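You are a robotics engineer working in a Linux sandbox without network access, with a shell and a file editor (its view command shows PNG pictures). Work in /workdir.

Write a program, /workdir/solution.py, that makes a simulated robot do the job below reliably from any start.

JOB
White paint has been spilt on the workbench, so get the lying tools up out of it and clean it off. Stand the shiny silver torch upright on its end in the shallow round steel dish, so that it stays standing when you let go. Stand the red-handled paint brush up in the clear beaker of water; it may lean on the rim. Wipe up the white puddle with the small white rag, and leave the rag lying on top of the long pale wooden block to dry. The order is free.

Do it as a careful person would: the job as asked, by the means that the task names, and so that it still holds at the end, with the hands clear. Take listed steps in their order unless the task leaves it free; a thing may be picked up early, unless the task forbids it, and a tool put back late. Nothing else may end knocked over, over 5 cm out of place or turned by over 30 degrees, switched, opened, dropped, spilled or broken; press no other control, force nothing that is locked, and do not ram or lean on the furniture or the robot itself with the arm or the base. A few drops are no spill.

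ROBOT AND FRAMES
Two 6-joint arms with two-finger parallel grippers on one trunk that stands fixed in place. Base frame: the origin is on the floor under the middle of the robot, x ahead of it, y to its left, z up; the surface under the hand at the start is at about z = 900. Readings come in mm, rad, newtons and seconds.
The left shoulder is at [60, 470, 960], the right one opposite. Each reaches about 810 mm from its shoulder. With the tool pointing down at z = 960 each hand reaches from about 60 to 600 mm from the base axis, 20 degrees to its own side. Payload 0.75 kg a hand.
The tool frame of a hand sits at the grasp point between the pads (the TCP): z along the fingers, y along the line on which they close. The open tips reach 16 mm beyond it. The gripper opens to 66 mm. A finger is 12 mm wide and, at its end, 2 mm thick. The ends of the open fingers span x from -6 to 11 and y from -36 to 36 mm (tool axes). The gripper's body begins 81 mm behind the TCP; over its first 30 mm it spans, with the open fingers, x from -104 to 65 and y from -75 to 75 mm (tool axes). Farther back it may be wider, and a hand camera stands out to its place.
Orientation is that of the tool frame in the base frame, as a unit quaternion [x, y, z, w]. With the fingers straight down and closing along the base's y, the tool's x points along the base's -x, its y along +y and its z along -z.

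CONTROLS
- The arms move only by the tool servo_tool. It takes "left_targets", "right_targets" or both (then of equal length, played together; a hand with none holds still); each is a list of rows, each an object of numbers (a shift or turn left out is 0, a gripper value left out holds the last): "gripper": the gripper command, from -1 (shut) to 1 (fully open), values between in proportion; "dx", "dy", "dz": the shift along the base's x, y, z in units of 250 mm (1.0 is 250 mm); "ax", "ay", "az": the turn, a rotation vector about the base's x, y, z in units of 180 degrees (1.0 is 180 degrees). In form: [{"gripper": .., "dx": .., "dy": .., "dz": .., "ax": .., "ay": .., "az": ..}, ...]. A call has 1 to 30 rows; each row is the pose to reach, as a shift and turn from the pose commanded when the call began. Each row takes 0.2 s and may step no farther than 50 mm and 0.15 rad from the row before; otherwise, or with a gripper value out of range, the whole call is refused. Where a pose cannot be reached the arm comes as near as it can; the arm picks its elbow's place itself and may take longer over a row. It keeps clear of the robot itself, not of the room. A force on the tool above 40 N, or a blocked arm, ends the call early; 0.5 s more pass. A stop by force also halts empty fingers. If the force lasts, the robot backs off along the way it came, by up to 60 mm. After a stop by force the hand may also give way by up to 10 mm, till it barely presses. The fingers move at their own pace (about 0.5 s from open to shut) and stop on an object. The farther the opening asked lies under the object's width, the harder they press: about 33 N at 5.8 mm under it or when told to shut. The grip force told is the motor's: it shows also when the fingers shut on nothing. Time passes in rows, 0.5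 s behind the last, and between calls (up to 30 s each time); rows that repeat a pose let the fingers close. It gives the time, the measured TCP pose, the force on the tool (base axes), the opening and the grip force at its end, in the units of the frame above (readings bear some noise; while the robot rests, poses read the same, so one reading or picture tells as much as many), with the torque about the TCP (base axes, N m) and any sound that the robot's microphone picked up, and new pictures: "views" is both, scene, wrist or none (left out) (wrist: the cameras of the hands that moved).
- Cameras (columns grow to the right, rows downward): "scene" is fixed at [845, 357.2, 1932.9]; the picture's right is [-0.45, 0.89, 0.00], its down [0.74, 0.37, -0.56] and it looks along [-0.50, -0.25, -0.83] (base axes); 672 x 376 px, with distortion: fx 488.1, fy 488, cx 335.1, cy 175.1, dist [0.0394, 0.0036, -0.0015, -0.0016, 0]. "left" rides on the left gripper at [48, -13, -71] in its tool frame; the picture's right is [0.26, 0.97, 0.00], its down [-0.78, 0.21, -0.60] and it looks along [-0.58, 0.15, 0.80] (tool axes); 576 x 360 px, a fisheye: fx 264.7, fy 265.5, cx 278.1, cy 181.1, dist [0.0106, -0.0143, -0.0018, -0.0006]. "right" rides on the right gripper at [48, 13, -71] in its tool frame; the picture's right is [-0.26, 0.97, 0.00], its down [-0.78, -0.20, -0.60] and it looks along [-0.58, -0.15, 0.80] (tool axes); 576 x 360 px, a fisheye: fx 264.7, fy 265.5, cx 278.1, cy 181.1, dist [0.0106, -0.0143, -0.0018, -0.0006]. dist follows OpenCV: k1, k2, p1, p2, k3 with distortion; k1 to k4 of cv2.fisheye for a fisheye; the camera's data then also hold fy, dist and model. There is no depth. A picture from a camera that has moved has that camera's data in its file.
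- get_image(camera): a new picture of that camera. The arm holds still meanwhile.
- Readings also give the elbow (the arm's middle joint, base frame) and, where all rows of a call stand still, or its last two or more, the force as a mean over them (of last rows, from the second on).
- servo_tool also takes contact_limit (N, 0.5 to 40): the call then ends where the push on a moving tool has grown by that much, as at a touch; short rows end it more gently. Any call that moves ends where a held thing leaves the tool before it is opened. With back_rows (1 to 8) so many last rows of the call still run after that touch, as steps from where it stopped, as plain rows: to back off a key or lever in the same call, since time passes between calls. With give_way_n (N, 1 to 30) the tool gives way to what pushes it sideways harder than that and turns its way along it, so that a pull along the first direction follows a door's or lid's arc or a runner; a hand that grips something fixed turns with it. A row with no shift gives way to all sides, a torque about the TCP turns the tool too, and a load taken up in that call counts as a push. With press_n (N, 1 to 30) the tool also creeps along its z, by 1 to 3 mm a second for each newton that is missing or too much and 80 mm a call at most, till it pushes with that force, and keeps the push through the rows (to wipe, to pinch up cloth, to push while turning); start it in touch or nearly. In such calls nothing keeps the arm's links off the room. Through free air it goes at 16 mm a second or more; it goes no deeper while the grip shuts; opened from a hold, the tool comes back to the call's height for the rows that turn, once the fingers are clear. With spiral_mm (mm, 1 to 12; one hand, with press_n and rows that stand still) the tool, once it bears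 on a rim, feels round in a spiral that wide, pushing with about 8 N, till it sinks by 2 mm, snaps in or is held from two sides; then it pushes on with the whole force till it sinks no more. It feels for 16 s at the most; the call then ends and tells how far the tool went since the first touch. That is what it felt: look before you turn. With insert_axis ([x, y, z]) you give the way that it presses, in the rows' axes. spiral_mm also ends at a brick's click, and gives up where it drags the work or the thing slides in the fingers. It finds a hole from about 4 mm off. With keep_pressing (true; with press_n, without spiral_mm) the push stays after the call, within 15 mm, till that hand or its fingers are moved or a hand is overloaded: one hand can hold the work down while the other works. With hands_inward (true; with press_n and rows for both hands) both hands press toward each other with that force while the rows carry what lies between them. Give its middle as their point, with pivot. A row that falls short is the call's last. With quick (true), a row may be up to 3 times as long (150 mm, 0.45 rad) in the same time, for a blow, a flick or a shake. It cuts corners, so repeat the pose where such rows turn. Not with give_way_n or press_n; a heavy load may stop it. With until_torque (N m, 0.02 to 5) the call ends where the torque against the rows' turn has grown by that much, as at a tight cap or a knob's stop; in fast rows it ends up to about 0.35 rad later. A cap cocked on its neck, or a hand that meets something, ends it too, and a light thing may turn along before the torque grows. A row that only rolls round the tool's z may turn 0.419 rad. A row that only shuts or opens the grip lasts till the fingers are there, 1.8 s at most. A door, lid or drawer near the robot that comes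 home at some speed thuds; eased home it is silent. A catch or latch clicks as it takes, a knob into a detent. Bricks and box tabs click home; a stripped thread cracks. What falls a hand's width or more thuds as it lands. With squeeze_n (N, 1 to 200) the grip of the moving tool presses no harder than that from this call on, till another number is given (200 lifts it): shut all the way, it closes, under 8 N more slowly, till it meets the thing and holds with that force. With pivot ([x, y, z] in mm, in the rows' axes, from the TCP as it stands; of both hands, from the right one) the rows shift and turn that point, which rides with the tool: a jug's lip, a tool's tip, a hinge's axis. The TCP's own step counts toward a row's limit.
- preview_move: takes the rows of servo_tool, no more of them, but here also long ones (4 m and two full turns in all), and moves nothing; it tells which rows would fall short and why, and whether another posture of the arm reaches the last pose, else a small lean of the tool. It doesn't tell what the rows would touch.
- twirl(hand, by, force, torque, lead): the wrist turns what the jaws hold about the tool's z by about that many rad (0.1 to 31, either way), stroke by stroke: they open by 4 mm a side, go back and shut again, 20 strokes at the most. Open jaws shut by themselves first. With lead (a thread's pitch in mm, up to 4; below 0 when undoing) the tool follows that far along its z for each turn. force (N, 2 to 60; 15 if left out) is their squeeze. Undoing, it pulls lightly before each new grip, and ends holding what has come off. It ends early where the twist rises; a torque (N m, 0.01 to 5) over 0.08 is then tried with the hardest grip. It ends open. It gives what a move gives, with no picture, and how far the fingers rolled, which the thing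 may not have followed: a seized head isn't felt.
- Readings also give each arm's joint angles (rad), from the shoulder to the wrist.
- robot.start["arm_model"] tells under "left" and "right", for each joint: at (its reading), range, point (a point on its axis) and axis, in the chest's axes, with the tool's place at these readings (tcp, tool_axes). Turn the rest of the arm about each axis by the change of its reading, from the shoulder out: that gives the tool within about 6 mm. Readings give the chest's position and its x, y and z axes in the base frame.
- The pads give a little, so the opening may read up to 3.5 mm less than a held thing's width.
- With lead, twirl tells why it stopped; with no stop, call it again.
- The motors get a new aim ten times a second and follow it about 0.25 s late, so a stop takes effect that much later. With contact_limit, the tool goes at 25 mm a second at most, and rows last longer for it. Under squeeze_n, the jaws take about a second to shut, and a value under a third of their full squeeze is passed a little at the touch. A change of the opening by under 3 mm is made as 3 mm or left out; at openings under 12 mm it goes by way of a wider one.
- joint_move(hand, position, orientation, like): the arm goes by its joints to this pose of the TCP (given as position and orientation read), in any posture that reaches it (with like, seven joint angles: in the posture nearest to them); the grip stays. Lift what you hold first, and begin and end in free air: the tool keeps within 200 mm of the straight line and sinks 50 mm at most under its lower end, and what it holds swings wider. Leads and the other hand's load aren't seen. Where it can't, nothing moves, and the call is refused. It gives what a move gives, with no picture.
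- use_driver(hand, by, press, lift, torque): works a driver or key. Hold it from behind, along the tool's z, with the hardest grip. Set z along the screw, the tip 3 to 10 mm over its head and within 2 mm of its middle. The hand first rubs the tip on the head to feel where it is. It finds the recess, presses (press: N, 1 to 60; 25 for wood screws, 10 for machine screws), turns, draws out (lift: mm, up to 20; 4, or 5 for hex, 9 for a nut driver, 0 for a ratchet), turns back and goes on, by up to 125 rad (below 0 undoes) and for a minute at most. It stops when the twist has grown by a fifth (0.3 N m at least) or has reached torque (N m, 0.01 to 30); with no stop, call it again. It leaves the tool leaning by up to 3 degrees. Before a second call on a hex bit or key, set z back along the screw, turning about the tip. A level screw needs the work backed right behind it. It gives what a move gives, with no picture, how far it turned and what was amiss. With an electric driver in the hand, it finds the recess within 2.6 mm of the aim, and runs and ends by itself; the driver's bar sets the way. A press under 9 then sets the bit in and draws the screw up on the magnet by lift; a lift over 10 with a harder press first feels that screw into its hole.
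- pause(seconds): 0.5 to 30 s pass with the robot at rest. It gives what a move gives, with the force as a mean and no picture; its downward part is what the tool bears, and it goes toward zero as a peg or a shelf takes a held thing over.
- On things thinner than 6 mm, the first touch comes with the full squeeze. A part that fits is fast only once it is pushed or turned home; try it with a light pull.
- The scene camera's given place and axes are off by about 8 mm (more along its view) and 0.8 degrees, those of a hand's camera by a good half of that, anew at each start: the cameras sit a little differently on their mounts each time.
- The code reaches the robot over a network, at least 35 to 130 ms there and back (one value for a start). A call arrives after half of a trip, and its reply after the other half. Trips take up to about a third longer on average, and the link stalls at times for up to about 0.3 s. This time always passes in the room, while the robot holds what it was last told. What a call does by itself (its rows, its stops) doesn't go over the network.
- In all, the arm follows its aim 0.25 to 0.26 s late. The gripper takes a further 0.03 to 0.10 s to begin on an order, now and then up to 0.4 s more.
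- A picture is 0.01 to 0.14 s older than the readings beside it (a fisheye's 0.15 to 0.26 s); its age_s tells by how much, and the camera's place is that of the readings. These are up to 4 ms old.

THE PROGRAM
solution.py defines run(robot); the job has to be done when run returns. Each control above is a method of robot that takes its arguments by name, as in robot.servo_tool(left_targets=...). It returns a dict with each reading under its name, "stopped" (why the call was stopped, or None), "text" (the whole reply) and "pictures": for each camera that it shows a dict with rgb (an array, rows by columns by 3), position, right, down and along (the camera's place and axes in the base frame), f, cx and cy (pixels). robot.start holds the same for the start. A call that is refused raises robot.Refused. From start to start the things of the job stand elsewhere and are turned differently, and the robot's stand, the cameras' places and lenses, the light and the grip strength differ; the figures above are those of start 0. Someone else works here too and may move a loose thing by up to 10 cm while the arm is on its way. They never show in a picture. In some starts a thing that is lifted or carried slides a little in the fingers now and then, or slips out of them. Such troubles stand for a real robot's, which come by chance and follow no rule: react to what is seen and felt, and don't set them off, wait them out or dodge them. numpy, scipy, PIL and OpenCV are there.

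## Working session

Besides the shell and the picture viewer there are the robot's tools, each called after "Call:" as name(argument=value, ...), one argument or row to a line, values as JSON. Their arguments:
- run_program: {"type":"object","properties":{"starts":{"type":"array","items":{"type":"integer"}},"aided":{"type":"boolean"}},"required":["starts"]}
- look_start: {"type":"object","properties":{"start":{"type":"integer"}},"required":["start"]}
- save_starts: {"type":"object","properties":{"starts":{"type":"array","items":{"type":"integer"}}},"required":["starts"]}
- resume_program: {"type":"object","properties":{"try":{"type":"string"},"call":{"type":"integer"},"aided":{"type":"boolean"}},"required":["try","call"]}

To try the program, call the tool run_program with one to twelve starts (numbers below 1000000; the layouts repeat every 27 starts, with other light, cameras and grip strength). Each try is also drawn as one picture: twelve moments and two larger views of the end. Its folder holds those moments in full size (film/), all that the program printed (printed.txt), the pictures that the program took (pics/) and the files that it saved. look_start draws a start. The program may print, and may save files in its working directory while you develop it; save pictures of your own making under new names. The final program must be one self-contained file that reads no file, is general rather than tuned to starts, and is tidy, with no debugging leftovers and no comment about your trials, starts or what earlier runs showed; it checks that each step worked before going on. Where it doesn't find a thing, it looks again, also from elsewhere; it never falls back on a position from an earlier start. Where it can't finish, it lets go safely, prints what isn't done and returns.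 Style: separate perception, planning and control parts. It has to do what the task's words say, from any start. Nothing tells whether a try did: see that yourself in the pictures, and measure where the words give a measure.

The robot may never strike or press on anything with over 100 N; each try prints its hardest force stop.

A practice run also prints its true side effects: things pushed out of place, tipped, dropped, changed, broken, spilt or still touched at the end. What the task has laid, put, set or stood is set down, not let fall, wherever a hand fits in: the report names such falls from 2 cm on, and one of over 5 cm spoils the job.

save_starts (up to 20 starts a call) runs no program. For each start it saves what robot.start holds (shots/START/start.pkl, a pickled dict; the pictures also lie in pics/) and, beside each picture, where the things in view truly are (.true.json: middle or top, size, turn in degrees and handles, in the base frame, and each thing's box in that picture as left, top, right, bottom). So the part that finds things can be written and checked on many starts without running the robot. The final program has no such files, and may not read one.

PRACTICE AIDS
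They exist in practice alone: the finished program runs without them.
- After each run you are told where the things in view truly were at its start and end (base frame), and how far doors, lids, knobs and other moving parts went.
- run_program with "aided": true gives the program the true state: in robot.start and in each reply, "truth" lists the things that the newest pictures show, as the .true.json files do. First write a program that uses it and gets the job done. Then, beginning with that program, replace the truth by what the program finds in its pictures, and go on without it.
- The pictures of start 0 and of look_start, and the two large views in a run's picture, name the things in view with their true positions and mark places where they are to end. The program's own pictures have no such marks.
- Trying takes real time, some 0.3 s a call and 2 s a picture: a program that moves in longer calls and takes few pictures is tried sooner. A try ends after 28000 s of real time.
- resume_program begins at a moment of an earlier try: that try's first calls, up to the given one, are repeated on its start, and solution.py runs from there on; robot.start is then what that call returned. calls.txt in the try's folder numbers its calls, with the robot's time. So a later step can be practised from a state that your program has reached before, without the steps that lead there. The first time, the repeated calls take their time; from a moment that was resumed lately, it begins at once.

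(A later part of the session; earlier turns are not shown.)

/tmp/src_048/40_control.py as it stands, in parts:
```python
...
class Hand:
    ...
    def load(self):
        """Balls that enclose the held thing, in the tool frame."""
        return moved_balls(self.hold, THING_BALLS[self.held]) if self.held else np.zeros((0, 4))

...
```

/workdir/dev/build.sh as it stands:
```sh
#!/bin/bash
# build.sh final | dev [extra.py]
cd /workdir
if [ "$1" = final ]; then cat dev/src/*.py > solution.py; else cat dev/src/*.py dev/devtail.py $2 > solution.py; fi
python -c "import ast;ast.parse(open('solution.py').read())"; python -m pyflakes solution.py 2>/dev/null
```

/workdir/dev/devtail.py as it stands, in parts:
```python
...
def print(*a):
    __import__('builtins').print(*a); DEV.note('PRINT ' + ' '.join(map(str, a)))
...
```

View /workdir/view/m0.png

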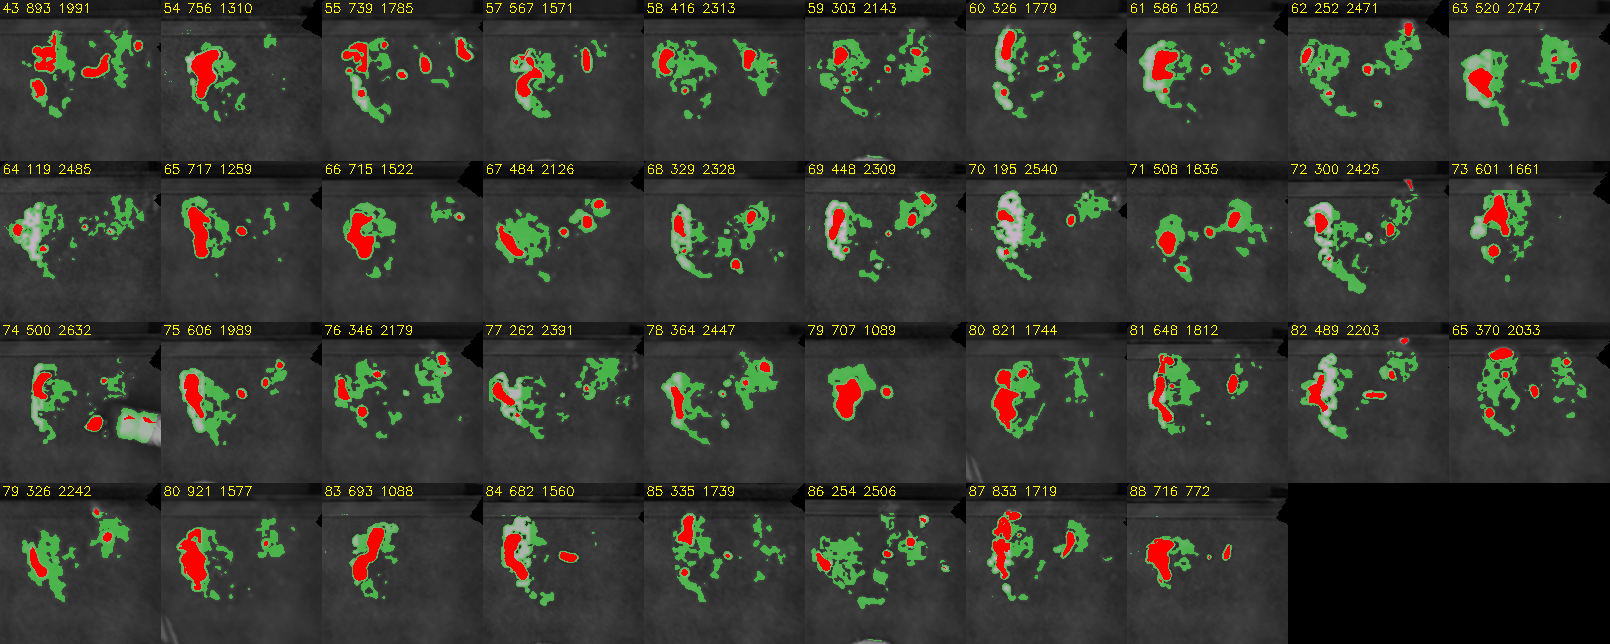

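Call:
run_program(
  starts=[89,90,91,92,93,94],
)

```text
start 89: the program ran to its end; ended at 915 s after 372 calls; force stops 0; side effects: none; picture: runs/055_start89/film.png
truly, at the start (base frame, mm): torch middle [395.0, 229.0, 922.0], turned 153.0 degrees; steel parts dish middle [610.0, 93.0, 921.0], turned -157.0 degrees; paint brush middle [405.0, -251.0, 908.0], turned -149.0 degrees; water beaker middle [495.0, -81.0, 960.0], turned -174.0 degrees; white rag middle [545.0, 241.0, 903.0], its own corners [[492.0, 257.0, 903.0], [564.0, 193.0, 903.0], [597.0, 223.0, 903.0], [525.0, 287.0, 903.0]], 100% lying open; maple offcut middle [396.0, 426.0, 910.0], turned -136.0 degrees; guitar neck middle [154.0, -771.0, 992.0], turned -21.0 degrees; sanding block middle [578.0, -539.0, 910.0], turned -42.0 degrees; inner neck holder bar middle [209.0, -807.0, 1020.0], turned to -0.0 degrees (shut 0.0, open 110.0); high E guitar string middle [274.0, -824.0, 944.0]; B guitar string middle [250.0, -821.0, 941.0]; outer neck holder bar middle [45.0, -746.0, 980.0], turned to 0.6 degrees (shut 0.0, open 110.0); G guitar string middle [232.0, -815.0, 933.0]; D guitar string middle [227.0, -820.0, 930.0]; A guitar string middle [232.0, -833.0, 932.0]; low E guitar string middle [242.0, -842.0, 934.0]
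truly, at the end (base frame, mm): torch middle [608.0, 91.0, 996.0], turned 10.0 degrees; steel parts dish middle [610.0, 93.0, 921.0], turned -157.0 degrees; paint brush middle [519.0, -71.0, 1002.0], turned -159.0 degrees; water beaker middle [495.0, -81.0, 960.0], turned -174.0 degrees; white rag middle [393.0, 414.0, 925.0], its own corners [[380.0, 369.0, 923.0], [436.0, 429.0, 923.0], [410.0, 455.0, 923.0], [351.0, 401.0, 923.0]], 78% lying open; maple offcut middle [396.0, 426.0, 910.0], turned -136.0 degrees; guitar neck middle [154.0, -771.0, 992.0], turned -21.0 degrees; inner neck holder bar middle [209.0, -807.0, 1020.0], turned to -0.0 degrees (shut 0.0, open 110.0); old bridge plate middle [550.0, 500.0, 906.0], turned -90.0 degrees; outer neck holder bar middle [45.0, -746.0, 980.0], turned to 0.6 degrees (shut 0.0, open 110.0); sanding block middle [578.0, -539.0, 910.0], turned -42.0 degrees; high E guitar string middle [274.0, -824.0, 944.0]; B guitar string middle [250.0, -821.0, 941.0]; G guitar string middle [232.0, -815.0, 933.0]; D guitar string middle [227.0, -820.0, 930.0]
truly, parts that move: inner neck holder bar turns from 0 (shut) to 110 (open) degrees: -0 at the start, -0 to -0 on the way, -0 at the end; outer neck holder bar turns from 0 (shut) to 110 (open) degrees: 0.6 at the start, 0.6 to 0.6 on the way, 0.6 at the end; cleaner start key slides from 0 (shut) to 2 (open) mm: -0 at the start, -0 to -0 on the way, -0 at the end; cleaner lid turns from 0 (shut) to 105 (open) degrees: -0 at the start, -0 to -0 on the way, -0 at the end; buffing wheel turns from 0 (shut) to 360 (open) degrees: 0 at the start, 0 to 0 on the way, 0 at the end; kitchen scale tare button slides from 0 (shut) to 2 (open) mm: -0 at the start, -0 to -0 on the way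, -0 at the end; buffer power key slides from 0 (shut) to 2 (open) mm: -0 at the start, -0 to -0 on the way, -0 at the end; multimeter dial turns from 0 (shut) to 180 (open) degrees: 0 at the start, 0 to 0 on the way, 0 at the end
The rag took no more paint: 13% of the puddle's area is left.

start 90: the program ran to its end; ended at 794 s after 363 calls; force stops 0; side effects: none; picture: runs/055_start90/film.png
truly, at the start (base frame, mm): torch middle [378.0, 138.0, 922.0], turned 56.0 degrees; steel parts dish middle [540.0, 80.0, 921.0], turned -90.0 degrees; paint brush middle [402.0, -330.0, 908.0], turned 144.0 degrees; water beaker middle [480.0, -158.0, 960.0], turned -121.0 degrees; white rag middle [545.0, 241.0, 903.0], its own corners [[492.0, 257.0, 903.0], [564.0, 193.0, 903.0], [597.0, 223.0, 903.0], [525.0, 287.0, 903.0]], 100% lying open; maple offcut middle [369.0, 304.0, 910.0], turned 163.0 degrees; old bridge plate middle [550.0, 500.0, 906.0], turned -90.0 degrees; guitar neck middle [154.0, -771.0, 992.0], turned -21.0 degrees; inner neck holder bar middle [209.0, -807.0, 1020.0], turned to -0.0 degrees (shut 0.0, open 110.0); sanding block middle [578.0, -539.0, 910.0], turned -42.0 degrees; high E guitar string middle [274.0, -824.0, 944.0]; B guitar string middle [250.0, -821.0, 941.0]; outer neck holder bar middle [45.0, -746.0, 980.0], turned to 0.6 degrees (shut 0.0, open 110.0); G guitar string middle [232.0, -815.0, 933.0]; D guitar string middle [227.0, -820.0, 930.0]; dull control plate middle [640.0, 480.0, 901.0], turned -95.0 degrees
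truly, at the end (base frame, mm): torch middle [541.0, 82.0, 996.0], turned -69.0 degrees; steel parts dish middle [540.0, 80.0, 921.0], turned -90.0 degrees; paint brush middle [505.0, -150.0, 1002.0], turned -161.0 degrees; water beaker middle [480.0, -158.0, 960.0], turned -121.0 degrees; white rag middle [364.0, 297.0, 927.0], its own corners [[322.0, 308.0, 923.0], [393.0, 274.0, 922.0], [408.0, 286.0, 923.0], [334.0, 327.0, 923.0]], 77% lying open; maple offcut middle [369.0, 304.0, 910.0], turned 163.0 degrees; guitar neck middle [154.0, -771.0, 992.0], turned -21.0 degrees; inner neck holder bar middle [209.0, -807.0, 1020.0], turned to -0.0 degrees (shut 0.0, open 110.0); old bridge plate middle [550.0, 500.0, 906.0], turned -90.0 degrees; sixth tuning peg middle [-14.0, -662.0, 975.0], turned to 0.0 degrees (shut 0.0, open 360.0); outer neck holder bar middle [45.0, -746.0, 980.0], turned to 0.6 degrees (shut 0.0, open 110.0); sanding block middle [578.0, -539.0, 910.0], turned -42.0 degrees; high E guitar string middle [274.0, -824.0, 944.0]; B guitar string middle [250.0, -821.0, 941.0]; G guitar string middle [232.0, -815.0, 933.0]; fifth tuning peg middle [-49.0, -651.0, 966.0], turned to 0.0 degrees (shut 0.0, open 360.0)
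truly, parts that move: inner neck holder bar turns from 0 (shut) to 110 (open) degrees: -0 at the start, -0 to -0 on the way, -0 at the end; outer neck holder bar turns from 0 (shut) to 110 (open) degrees: 0.6 at the start, 0.6 to 0.6 on the way, 0.6 at the end; sixth tuning peg turns from 0 (shut) to 360 (open) degrees: 0 at the start, 0 to 0 on the way, 0 at the end; fifth tuning peg turns from 0 (shut) to 360 (open) degrees: 0 at the start, 0 to 0 on the way, 0 at the end; cleaner start key slides from 0 (shut) to 2 (open) mm: -0 at the start, -0 to -0 on the way, -0 at the end; cleaner lid turns from 0 (shut) to 105 (open) degrees: -0 at the start, -0 to -0 on the way, -0 at the end; buffing wheel turns from 0 (shut) to 360 (open) degrees: 0 at the start, 0 to 0 on the way, 0 at the end; kitchen scale tare button slides from 0 (shut) to 2 (open) mm: -0 at the start, -0 to -0 on the way, -0 at the end
The rag took no more paint: 16% of the puddle's area is left.

start 91: the program ran to its end; ended at 817 s after 348 calls; force stops 0; side effects: none; picture: runs/055_start91/film.png
truly, at the start (base frame, mm): torch middle [343.0, 169.0, 922.0], turned -160.0 degrees; steel parts dish middle [490.0, 30.0, 921.0], turned -90.0 degrees; paint brush middle [420.0, -308.0, 908.0], turned -71.0 degrees; water beaker middle [452.0, -110.0, 960.0], turned -2.0 degrees; white rag middle [495.0, 191.0, 903.0], its own corners [[442.0, 207.0, 903.0], [514.0, 143.0, 903.0], [547.0, 173.0, 903.0], [475.0, 237.0, 903.0]], 100% lying open; maple offcut middle [368.0, 436.0, 910.0], turned 156.0 degrees; sanding block middle [528.0, -589.0, 910.0], turned -42.0 degrees; black meter plug middle [597.0, -720.0, 967.0], turned -86.0 degrees; guitar neck middle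 [104.0, -821.0, 992.0], turned -21.0 degrees; spare knob middle [654.0, -574.0, 912.0], turned -50.0 degrees; red meter plug middle [606.0, -738.0, 967.0], turned -86.0 degrees
truly, at the end (base frame, mm): torch middle [486.0, 29.0, 996.0], turned -19.0 degrees; steel parts dish middle [490.0, 30.0, 921.0], turned -90.0 degrees; paint brush middle [463.0, -86.0, 1002.0], turned -116.0 degrees; water beaker middle [452.0, -110.0, 960.0], turned -2.0 degrees; white rag middle [360.0, 434.0, 924.0], its own corners [[310.0, 436.0, 923.0], [385.0, 397.0, 923.0], [408.0, 431.0, 923.0], [335.0, 472.0, 923.0]], 96% lying open; maple offcut middle [368.0, 436.0, 910.0], turned 156.0 degrees; old bridge plate middle [500.0, 450.0, 906.0], turned -90.0 degrees; sanding block middle [528.0, -589.0, 910.0], turned -42.0 degrees; guitar neck middle [104.0, -821.0, 992.0], turned -21.0 degrees; inner neck holder bar middle [159.0, -857.0, 1020.0], turned to -0.0 degrees (shut 0.0, open 110.0); dull control plate middle [590.0, 430.0, 901.0], turned -95.0 degrees
truly, parts that move: inner neck holder bar turns from 0 (shut) to 110 (open) degrees: -0 at the start, -0 to -0 on the way, -0 at the end; buffer power key slides from 0 (shut) to 2 (open) mm: -0 at the start, -0 to -0 on the way, -0 at the end; buffing wheel turns from 0 (shut) to 360 (open) degrees: 0 at the start, 0 to 0 on the way, 0 at the end; cleaner start key slides from 0 (shut) to 2 (open) mm: -0 at the start, -0 to -0 on the way, -0 at the end; cleaner lid turns from 0 (shut) to 105 (open) degrees: -0 at the start, -0 to -0 on the way, -0 at the end; kitchen scale tare button slides from 0 (shut) to 2 (open) mm: -0 at the start, -0 to -0 on the way, -0 at the end; peg winder handle turns from 0 (shut) to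 360 (open) degrees: 0 at the start, 0 to 0 on the way, 0 at the end; multimeter dial turns from 0 (shut) to 180 (open) degrees: 0 at the start, 0 to 0 on the way, 0 at the end
The rag took no more paint: 12% of the puddle's area is left.

start 92: the program ran to its end; ended at 769 s after 367 calls; force stops 0; side effects: none; picture: runs/055_start92/film.png
truly, at the start (base frame, mm): torch middle [402.0, 181.0, 922.0], turned 118.0 degrees; steel parts dish middle [670.0, 91.0, 921.0], turned 165.0 degrees; paint brush middle [415.0, -264.0, 908.0], turned -56.0 degrees; water beaker middle [536.0, -94.0, 960.0], turned 88.0 degrees; white rag middle [595.0, 241.0, 903.0], its own corners [[542.0, 257.0, 903.0], [614.0, 193.0, 903.0], [647.0, 223.0, 903.0], [575.0, 287.0, 903.0]], 100% lying open; maple offcut middle [505.0, 466.0, 910.0], turned 92.0 degrees; guitar neck middle [204.0, -771.0, 992.0], turned -21.0 degrees; inner neck holder bar middle [259.0, -807.0, 1020.0], turned to -0.0 degrees (shut 0.0, open 110.0); sixth tuning peg middle [36.0, -662.0, 975.0], turned to 0.0 degrees (shut 0.0, open 360.0); outer neck holder bar middle [95.0, -746.0, 980.0], turned to 0.6 degrees (shut 0.0, open 110.0); G guitar string middle [282.0, -815.0, 933.0]; B guitar string middle [300.0, -821.0, 941.0]; high E guitar string middle [324.0, -824.0, 944.0]; sanding block middle [628.0, -539.0, 910.0], turned -42.0 degrees; D guitar string middle [277.0, -820.0, 930.0]; A guitar string middle [282.0, -833.0, 932.0]
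truly, at the end (base frame, mm): torch middle [669.0, 100.0, 996.0], turned -44.0 degrees; steel parts dish middle [670.0, 91.0, 921.0], turned 165.0 degrees; paint brush middle [550.0, -71.0, 1002.0], turned -121.0 degrees; water beaker middle [536.0, -94.0, 960.0], turned 88.0 degrees; white rag middle [515.0, 475.0, 924.0], its own corners [[499.0, 524.0, 923.0], [492.0, 436.0, 923.0], [519.0, 435.0, 923.0], [534.0, 513.0, 923.0]], 94% lying open; maple offcut middle [505.0, 466.0, 910.0], turned 92.0 degrees; guitar neck middle [204.0, -771.0, 992.0], turned -21.0 degrees; inner neck holder bar middle [259.0, -807.0, 1020.0], turned to -0.0 degrees (shut 0.0, open 110.0); sixth tuning peg middle [36.0, -662.0, 975.0], turned to 0.0 degrees (shut 0.0, open 360.0); outer neck holder bar middle [95.0, -746.0, 980.0], turned to 0.6 degrees (shut 0.0, open 110.0); G guitar string middle [282.0, -815.0, 933.0]; B guitar string middle [300.0, -821.0, 941.0]; high E guitar string middle [324.0, -824.0, 944.0]; D guitar string middle [277.0, -820.0, 930.0]; old bridge plate middle [600.0, 500.0, 906.0], turned -90.0 degrees
truly, parts that move: inner neck holder bar turns from 0 (shut) to 110 (open) degrees: -0 at the start, -0 to -0 on the way, -0 at the end; sixth tuning peg turns from 0 (shut) to 360 (open) degrees: 0 at the start, 0 to 0 on the way, 0 at the end; outer neck holder bar turns from 0 (shut) to 110 (open) degrees: 0.6 at the start, 0.6 to 0.6 on the way, 0.6 at the end; cleaner start key slides from 0 (shut) to 2 (open) mm: -0 at the start, -0 to -0 on the way, -0 at the end; cleaner lid turns from 0 (shut) to 105 (open) degrees: -0 at the start, -0 to -0 on the way, -0 at the end; buffing wheel turns from 0 (shut) to 360 (open) degrees: 0 at the start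, 0 to 0 on the way, 0 at the end; buffer power key slides from 0 (shut) to 2 (open) mm: -0 at the start, -0 to -0 on the way, -0 at the end; kitchen scale tare button slides from 0 (shut) to 2 (open) mm: -0 at the start, -0 to -0 on the way, -0 at the end
The rag took no more paint: 16% of the puddle's area is left.

start 93: the program ran to its end; ended at 1151 s after 489 calls; force stops 0; side effects: none; picture: runs/055_start93/film.png
truly, at the start (base frame, mm): torch middle [364.0, 115.0, 922.0], turned 91.0 degrees; steel parts dish middle [540.0, 80.0, 921.0], turned -90.0 degrees; paint brush middle [533.0, -339.0, 908.0], turned 115.0 degrees; water beaker middle [495.0, -79.0, 960.0], turned -24.0 degrees; white rag middle [545.0, 241.0, 903.0], its own corners [[492.0, 257.0, 903.0], [564.0, 193.0, 903.0], [597.0, 223.0, 903.0], [525.0, 287.0, 903.0]], 100% lying open; maple offcut middle [353.0, 505.0, 910.0], turned 70.0 degrees; guitar neck middle [154.0, -771.0, 992.0], turned -21.0 degrees; inner neck holder bar middle [209.0, -807.0, 1020.0], turned to -0.0 degrees (shut 0.0, open 110.0); sanding block middle [578.0, -539.0, 910.0], turned -42.0 degrees; sixth tuning peg middle [-14.0, -662.0, 975.0], turned to 0.0 degrees (shut 0.0, open 360.0); high E guitar string middle [274.0, -824.0, 944.0]; B guitar string middle [250.0, -821.0, 941.0]; outer neck holder bar middle [45.0, -746.0, 980.0], turned to 0.6 degrees (shut 0.0, open 110.0); G guitar string middle [232.0, -815.0, 933.0]; D guitar string middle [227.0, -820.0, 930.0]; A guitar string middle [232.0, -833.0, 932.0]
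truly, at the end (base frame, mm): torch middle [538.0, 79.0, 996.0], turned -81.0 degrees; steel parts dish middle [540.0, 80.0, 921.0], turned -90.0 degrees; paint brush middle [518.0, -65.0, 1002.0], turned -148.0 degrees; water beaker middle [495.0, -79.0, 960.0], turned -24.0 degrees; white rag middle [355.0, 511.0, 924.0], its own corners [[353.0, 560.0, 923.0], [319.0, 485.0, 923.0], [353.0, 464.0, 923.0], [390.0, 538.0, 923.0]], 99% lying open; maple offcut middle [353.0, 505.0, 910.0], turned 70.0 degrees; guitar neck middle [154.0, -771.0, 992.0], turned -21.0 degrees; inner neck holder bar middle [209.0, -807.0, 1020.0], turned to -0.0 degrees (shut 0.0, open 110.0); old bridge plate middle [550.0, 500.0, 906.0], turned -90.0 degrees; sixth tuning peg middle [-14.0, -662.0, 975.0], turned to 0.0 degrees (shut 0.0, open 360.0); outer neck holder bar middle [45.0, -746.0, 980.0], turned to 0.6 degrees (shut 0.0, open 110.0); sanding block middle [578.0, -539.0, 910.0], turned -42.0 degrees; high E guitar string middle [274.0, -824.0, 944.0]; B guitar string middle [250.0, -821.0, 941.0]; G guitar string middle [232.0, -815.0, 933.0]; fifth tuning peg middle [-49.0, -651.0, 966.0], turned to 0.0 degrees (shut 0.0, open 360.0)
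truly, parts that move: inner neck holder bar turns from 0 (shut) to 110 (open) degrees: -0 at the start, -0 to -0 on the way, -0 at the end; sixth tuning peg turns from 0 (shut) to 360 (open) degrees: 0 at the start, 0 to 0 on the way, 0 at the end; outer neck holder bar turns from 0 (shut) to 110 (open) degrees: 0.6 at the start, 0.6 to 0.6 on the way, 0.6 at the end; fifth tuning peg turns from 0 (shut) to 360 (open) degrees: 0 at the start, 0 to 0 on the way, 0 at the end; cleaner lid turns from 0 (shut) to 105 (open) degrees: -0 at the start, -0 to -0 on the way, -0 at the end; buffing wheel turns from 0 (shut) to 360 (open) degrees: 0 at the start, 0 to 0 on the way, 0 at the end; kitchen scale tare button slides from 0 (shut) to 2 (open) mm: -0 at the start, -0 to -0 on the way, -0 at the end; buffer power key slides from 0 (shut) to 2 (open) mm: -0 at the start, -0 to -0 on the way, -0 at the end
Setback: the brush does not sit well in the fingers.
The rag took no more paint: 5% of the puddle's area is left.

start 94: the program ran to its end; ended at 741 s after 325 calls; force stops 0; side effects: none; picture: runs/055_start94/film.png
truly, at the start (base frame, mm): torch middle [377.0, 313.0, 922.0], turned 2.0 degrees; steel parts dish middle [541.0, 110.0, 921.0], turned 4.0 degrees; paint brush middle [545.0, -342.0, 908.0], turned -120.0 degrees; water beaker middle [488.0, -65.0, 960.0], turned -70.0 degrees; white rag middle [545.0, 241.0, 903.0], its own corners [[492.0, 257.0, 903.0], [564.0, 193.0, 903.0], [597.0, 223.0, 903.0], [525.0, 287.0, 903.0]], 100% lying open; maple offcut middle [355.0, 492.0, 910.0], turned 80.0 degrees; guitar neck middle [154.0, -771.0, 992.0], turned -21.0 degrees; inner neck holder bar middle [209.0, -807.0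, 1020.0], turned to -0.0 degrees (shut 0.0, open 110.0); sanding block middle [578.0, -539.0, 910.0], turned -42.0 degrees; sixth tuning peg middle [-14.0, -662.0, 975.0], turned to 0.0 degrees (shut 0.0, open 360.0); high E guitar string middle [274.0, -824.0, 944.0]; B guitar string middle [250.0, -821.0, 941.0]; G guitar string middle [232.0, -815.0, 933.0]; D guitar string middle [227.0, -820.0, 930.0]; A guitar string middle [232.0, -833.0, 932.0]; fifth tuning peg middle [-49.0, -651.0, 966.0], turned to 0.0 degrees (shut 0.0, open 360.0)
truly, at the end (base frame, mm): torch middle [544.0, 110.0, 996.0], turned -119.0 degrees; steel parts dish middle [541.0, 110.0, 921.0], turned 4.0 degrees; paint brush middle [496.0, -40.0, 1002.0], turned -108.0 degrees; water beaker middle [488.0, -65.0, 960.0], turned -70.0 degrees; white rag middle [356.0, 482.0, 925.0], its own corners [[367.0, 436.0, 923.0], [387.0, 515.0, 923.0], [348.0, 529.0, 923.0], [326.0, 448.0, 923.0]], 89% lying open; maple offcut middle [355.0, 492.0, 910.0], turned 80.0 degrees; guitar neck middle [154.0, -771.0, 992.0], turned -21.0 degrees; inner neck holder bar middle [209.0, -807.0, 1020.0], turned to -0.0 degrees (shut 0.0, open 110.0); old bridge plate middle [550.0, 500.0, 906.0], turned -90.0 degrees; sixth tuning peg middle [-14.0, -662.0, 975.0], turned to 0.0 degrees (shut 0.0, open 360.0); outer neck holder bar middle [45.0, -746.0, 980.0], turned to 0.6 degrees (shut 0.0, open 110.0); sanding block middle [578.0, -539.0, 910.0], turned -42.0 degrees; high E guitar string middle [274.0, -824.0, 944.0]; B guitar string middle [250.0, -821.0, 941.0]; G guitar string middle [232.0, -815.0, 933.0]; fifth tuning peg middle [-49.0, -651.0, 966.0], turned to 0.0 degrees (shut 0.0, open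 360.0)
truly, parts that move: inner neck holder bar turns from 0 (shut) to 110 (open) degrees: -0 at the start, -0 to -0 on the way, -0 at the end; sixth tuning peg turns from 0 (shut) to 360 (open) degrees: 0 at the start, 0 to 0 on the way, 0 at the end; fifth tuning peg turns from 0 (shut) to 360 (open) degrees: 0 at the start, 0 to 0 on the way, 0 at the end; outer neck holder bar turns from 0 (shut) to 110 (open) degrees: 0.6 at the start, 0.6 to 0.6 on the way, 0.6 at the end; buffing wheel turns from 0 (shut) to 360 (open) degrees: 0 at the start, 0 to 0 on the way, 0 at the end; cleaner lid turns from 0 (shut) to 105 (open) degrees: -0 at the start, -0 to -0 on the way, -0 at the end; cleaner start key slides from 0 (shut) to 2 (open) mm: -0 at the start, -0 to -0 on the way, -0 at the end; buffer power key slides from 0 (shut) to 2 (open) mm: -0 at the start, -0 to -0 on the way, -0 at the end
The rag took no more paint: 15% of the puddle's area is left.
```

```bash
cd /workdir; grep -n -B8 -A14 "does not sit well" runs/055_start93/notes.txt | cut -c1-170
```

```text
95-365 t968 plan brush right cost5.2 along-58 tilt-0.15
96-365 t968 plan brush right cost5.2 along-58 tilt-0.15
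97-369 t977 rest brush n3 l0 m0.69 at[ 542 -338  908] y115 t-0
98-372 t980 close brush True at[ 541 -338  908] y115 t-0
99-379 t987 touch True r err[-0.6 -0.2  3.9][-0.3 -0.1  0.5] F[ 0 -1 -8] g66.0/0.1
100-380 t989 grip 0 z905.3 r F[ 2  0 -1] g28.5/25.3
101-384 t993 held brush m0.68 ch[ 1.6 -1.6 24.5][-1.3 21.4 -0.6] at[ 549 -343  953] y115 t21
102-391 t1002 held brush m0.42 ch[20.6  0.3 49.8][-0.7 33.3  0. ] at[ 537  -59 1196] y84 t89
103:391 t1002 PRINT Setback: the brush does not sit well in the fingers.
104-392 t1004 grip 66.0 z1125.9 l F[-2  1  0] g66.0/0.0
105-400 t1016 touch True r err[ -1.2   0.8 144.2][ 0.3 -0.4  0. ] F[-18  -4  -9] g27.5/25.1
106-403 t1024 grip 0 z1045.4 r F[24 12 10] g27.8/13.2
107-408 t1036 touch True r err[-0.7  1.2  8.9][ 0.1 -0.2  0.4] F[ 0  0 -8] g27.5/12.8
108-409 t1038 grip 66.0 z911.0 r F[ 5  2 -5] g66.0/0.1
109-410 t1038 grip 66.0 z912.0 r F[ 6  2 -4] g66.0/0.0
110-429 t1066 stand torch m0.21 at[542  83 996] y0 t90
111-429 t1066 rest beaker n3 l0 m0.43 at[498 -73 900] y0 t90
112-429 t1066 stand brush m0.15 at[ 474  -83 1010] y64 t40
113-429 t1066 rest brush n48 l0 m0.79 at[ 545 -341  908] y115 t-0
114-429 t1066 rest rag n11 l20 m0.63 at[352 526 923] y77 t-0
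115-429 t1066 plan brush right cost5.1 along-58 tilt-0.15
116-429 t1066 plan brush right cost5.1 along-58 tilt-0.15
117-433 t1078 rest brush n3 l0 m0.67 at[ 544 -341  908] y116 t-0
```

View /workdir/runs/055_start93/film.png

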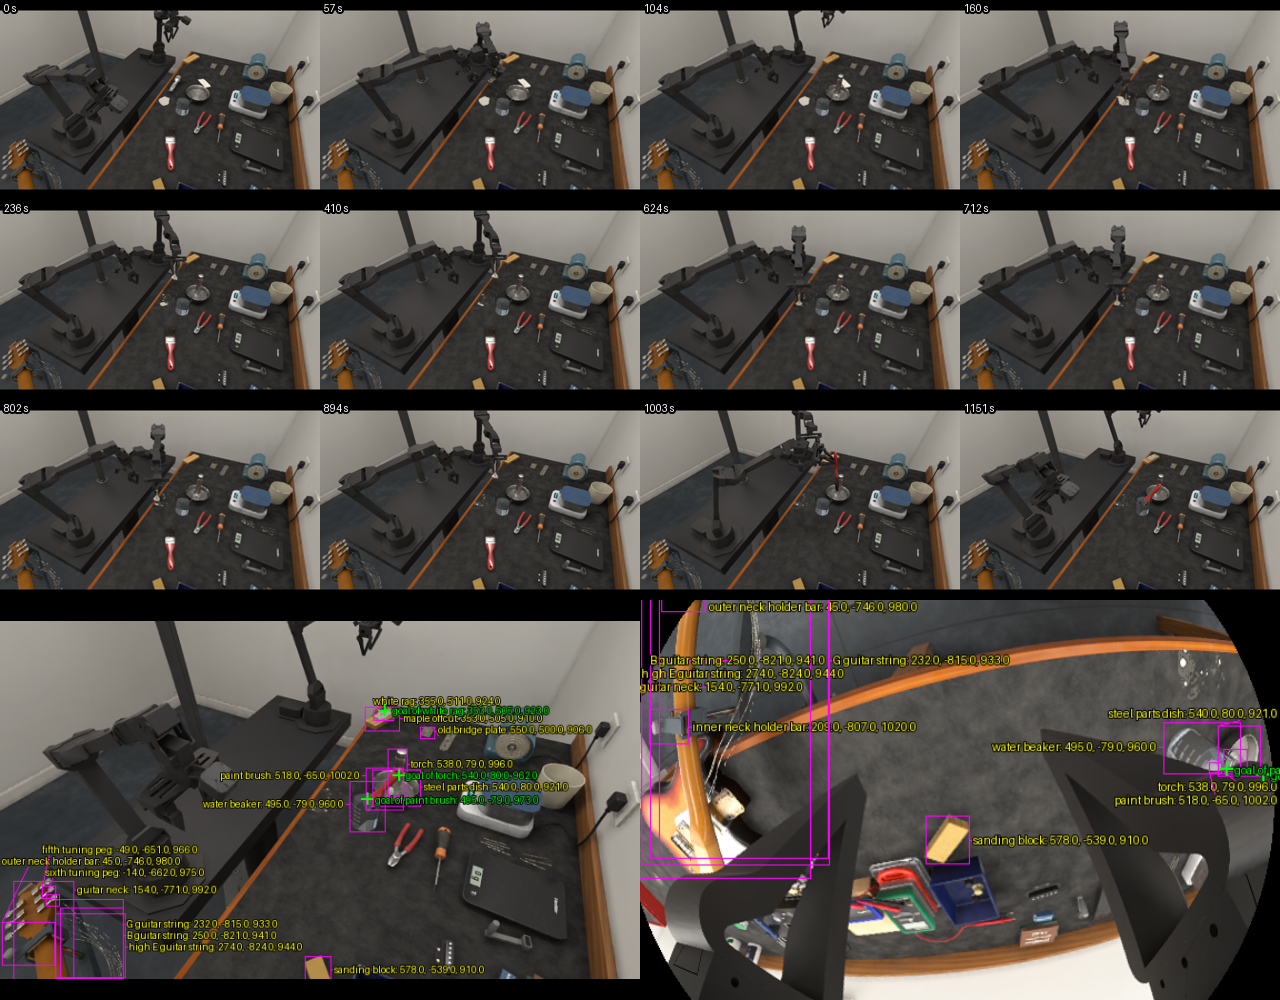

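```bash
cd /workdir; grep -l "pointing(math.pi / 2, 1.13)" runs/*/solution.py; for r in $(grep -l "pointing(math.pi / 2, 1.13)" runs/*/solution.py); do d=$(dirname $r); echo $d; ls $d/pics | tail -6; cat $d/printed.txt | tail -4; done
```

```text
runs/021_start4/solution.py
runs/022_start4/solution.py
runs/021_start4
165_right.json
165_right.png
168_right.json
168_right.png
[ 368.4 -135.4  944.8] [-9.4 -5.1  1.1]
[ 366.4 -135.1  933.2] [-0.9  1.4  4.4]
runs/022_start4
094_right.json
094_right.png
103_right.json
103_right.png
108_right.json
108_right.png
[ 366.8 -115.7  942.9] [ 0.  -1.4  2.8]
[ 368.3 -116.5  930.3] [0.4 0.4 4.9]
```

```bash
cd /workdir; python - <<'E'
import cv2,numpy as np,json
ims=[]
for f in ('runs/022_start4/pics/108_right','runs/021_start4/pics/168_right'):
    im=cv2.imread(f+'.png'); j=json.load(open(f+'.json')); print({k:j[k] for k in ('position','along','down','f','cx','cy') if k in j})
    ims.append(cv2.resize(im[90:260,100:480],None,fx=4,fy=4,interpolation=cv2.INTER_CUBIC))
cv2.imwrite('view/m0.png',np.vstack(ims))
E
```

```text
{'position': [351.1, -198.5, 916.8], 'along': [0.1691, 0.9673, 0.1891], 'down': [0.2607, -0.229, 0.9379], 'f': 264.7, 'cx': 278.1, 'cy': 181.1}
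{'position': [349.3, -217.3, 919.3], 'along': [0.1713, 0.9657, 0.1949], 'down': [0.2662, -0.2359, 0.9346], 'f': 264.7, 'cx': 278.1, 'cy': 181.1}
```

View /workdir/view/m0.png

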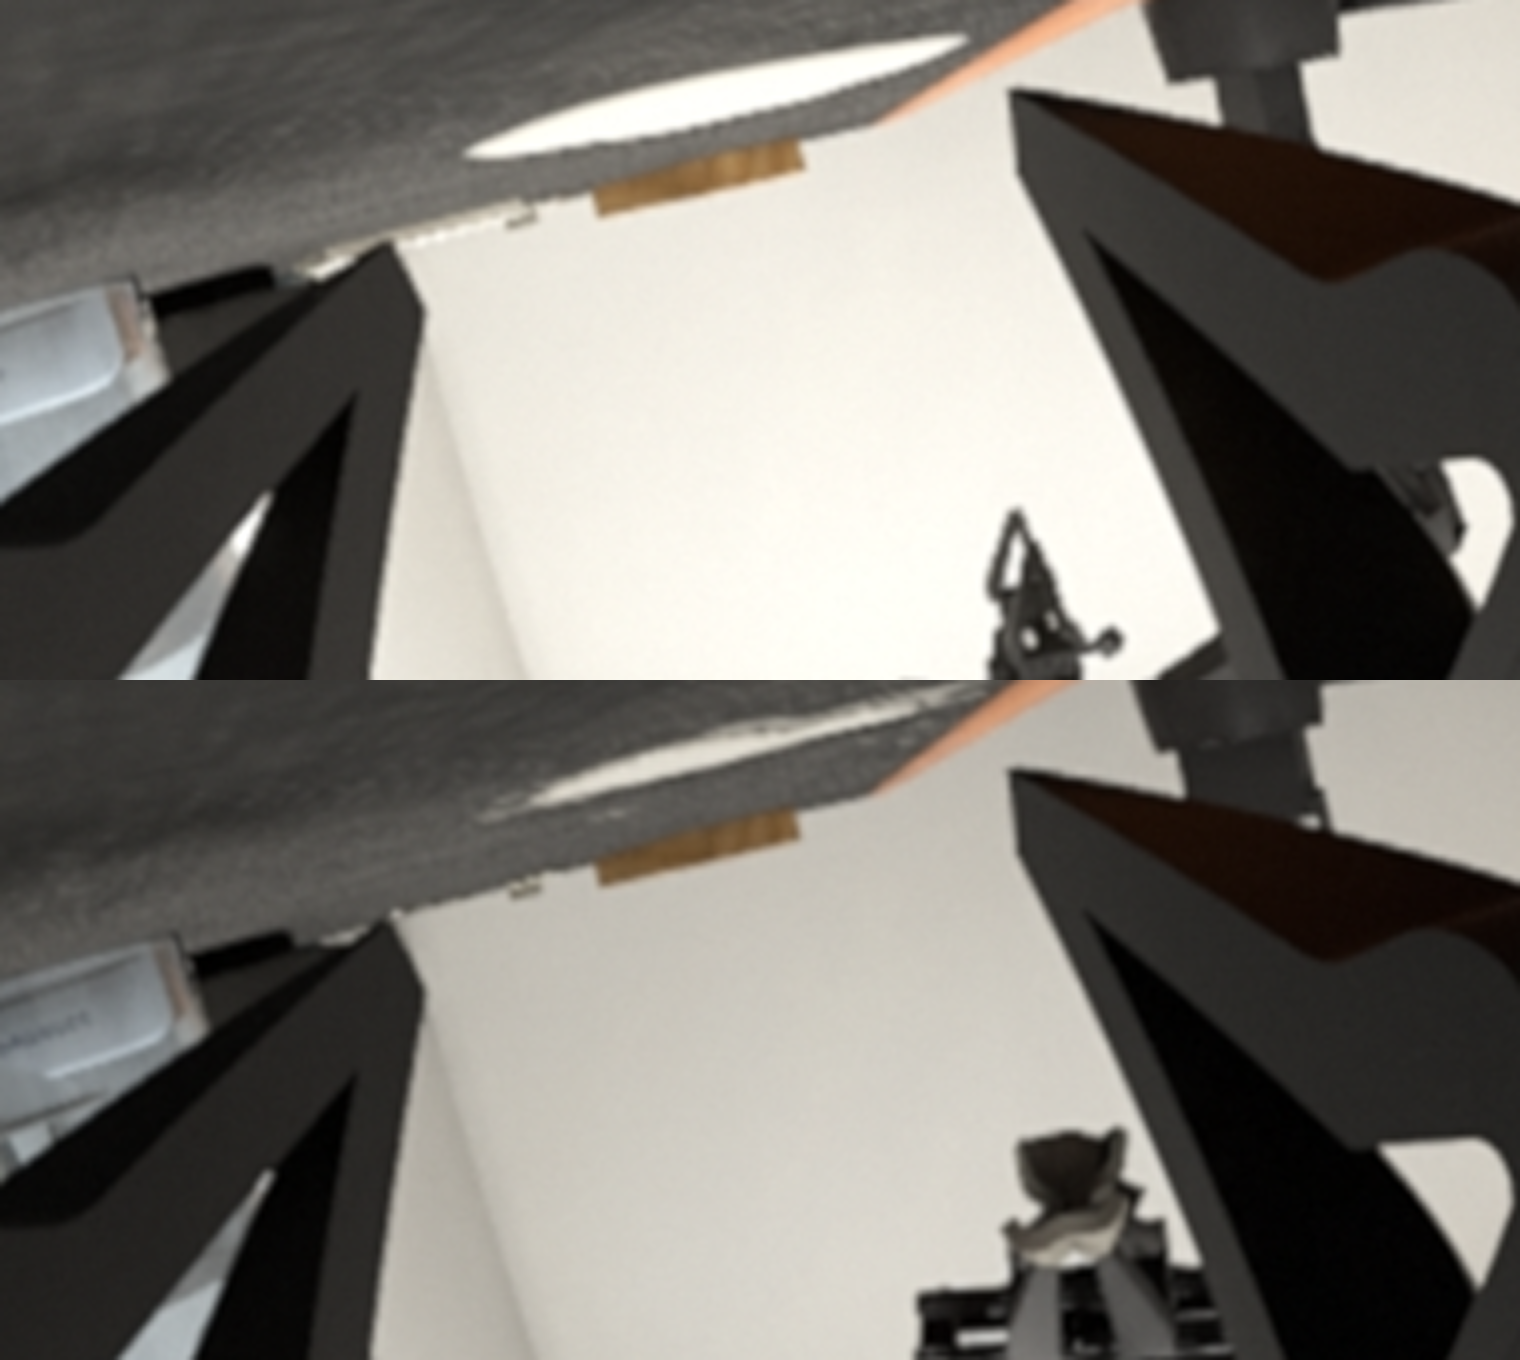

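```bash
cd /workdir; dev/build.sh final; python dev/lint.py; python -m pyflakes solution.py 2>&1 | head; wc -l solution.py; grep -nE "open\(|pickle|truth|DEV|start [0-9]|run [0-9]|TODO|imwrite|print\(" solution.py; awk 'length>120' solution.py | wc -l; tail -4 solution.py; md5sum solution.py
```

```text
unused [('run', 1876), ('_', 681)]
1878 lines
python3.13: No module named pyflakes
1877 solution.py
1852:            print(f"Setback: {setback}.")
1870:            print(f"Not done: {lack}.")
1873:            print(f"The rag took no more paint: {share:.0%} of the puddle's area is left.")
0


def run(robot):
    Job(robot).do()
f385a6ae161dfb6f5863b82abc8b3294  solution.py
```

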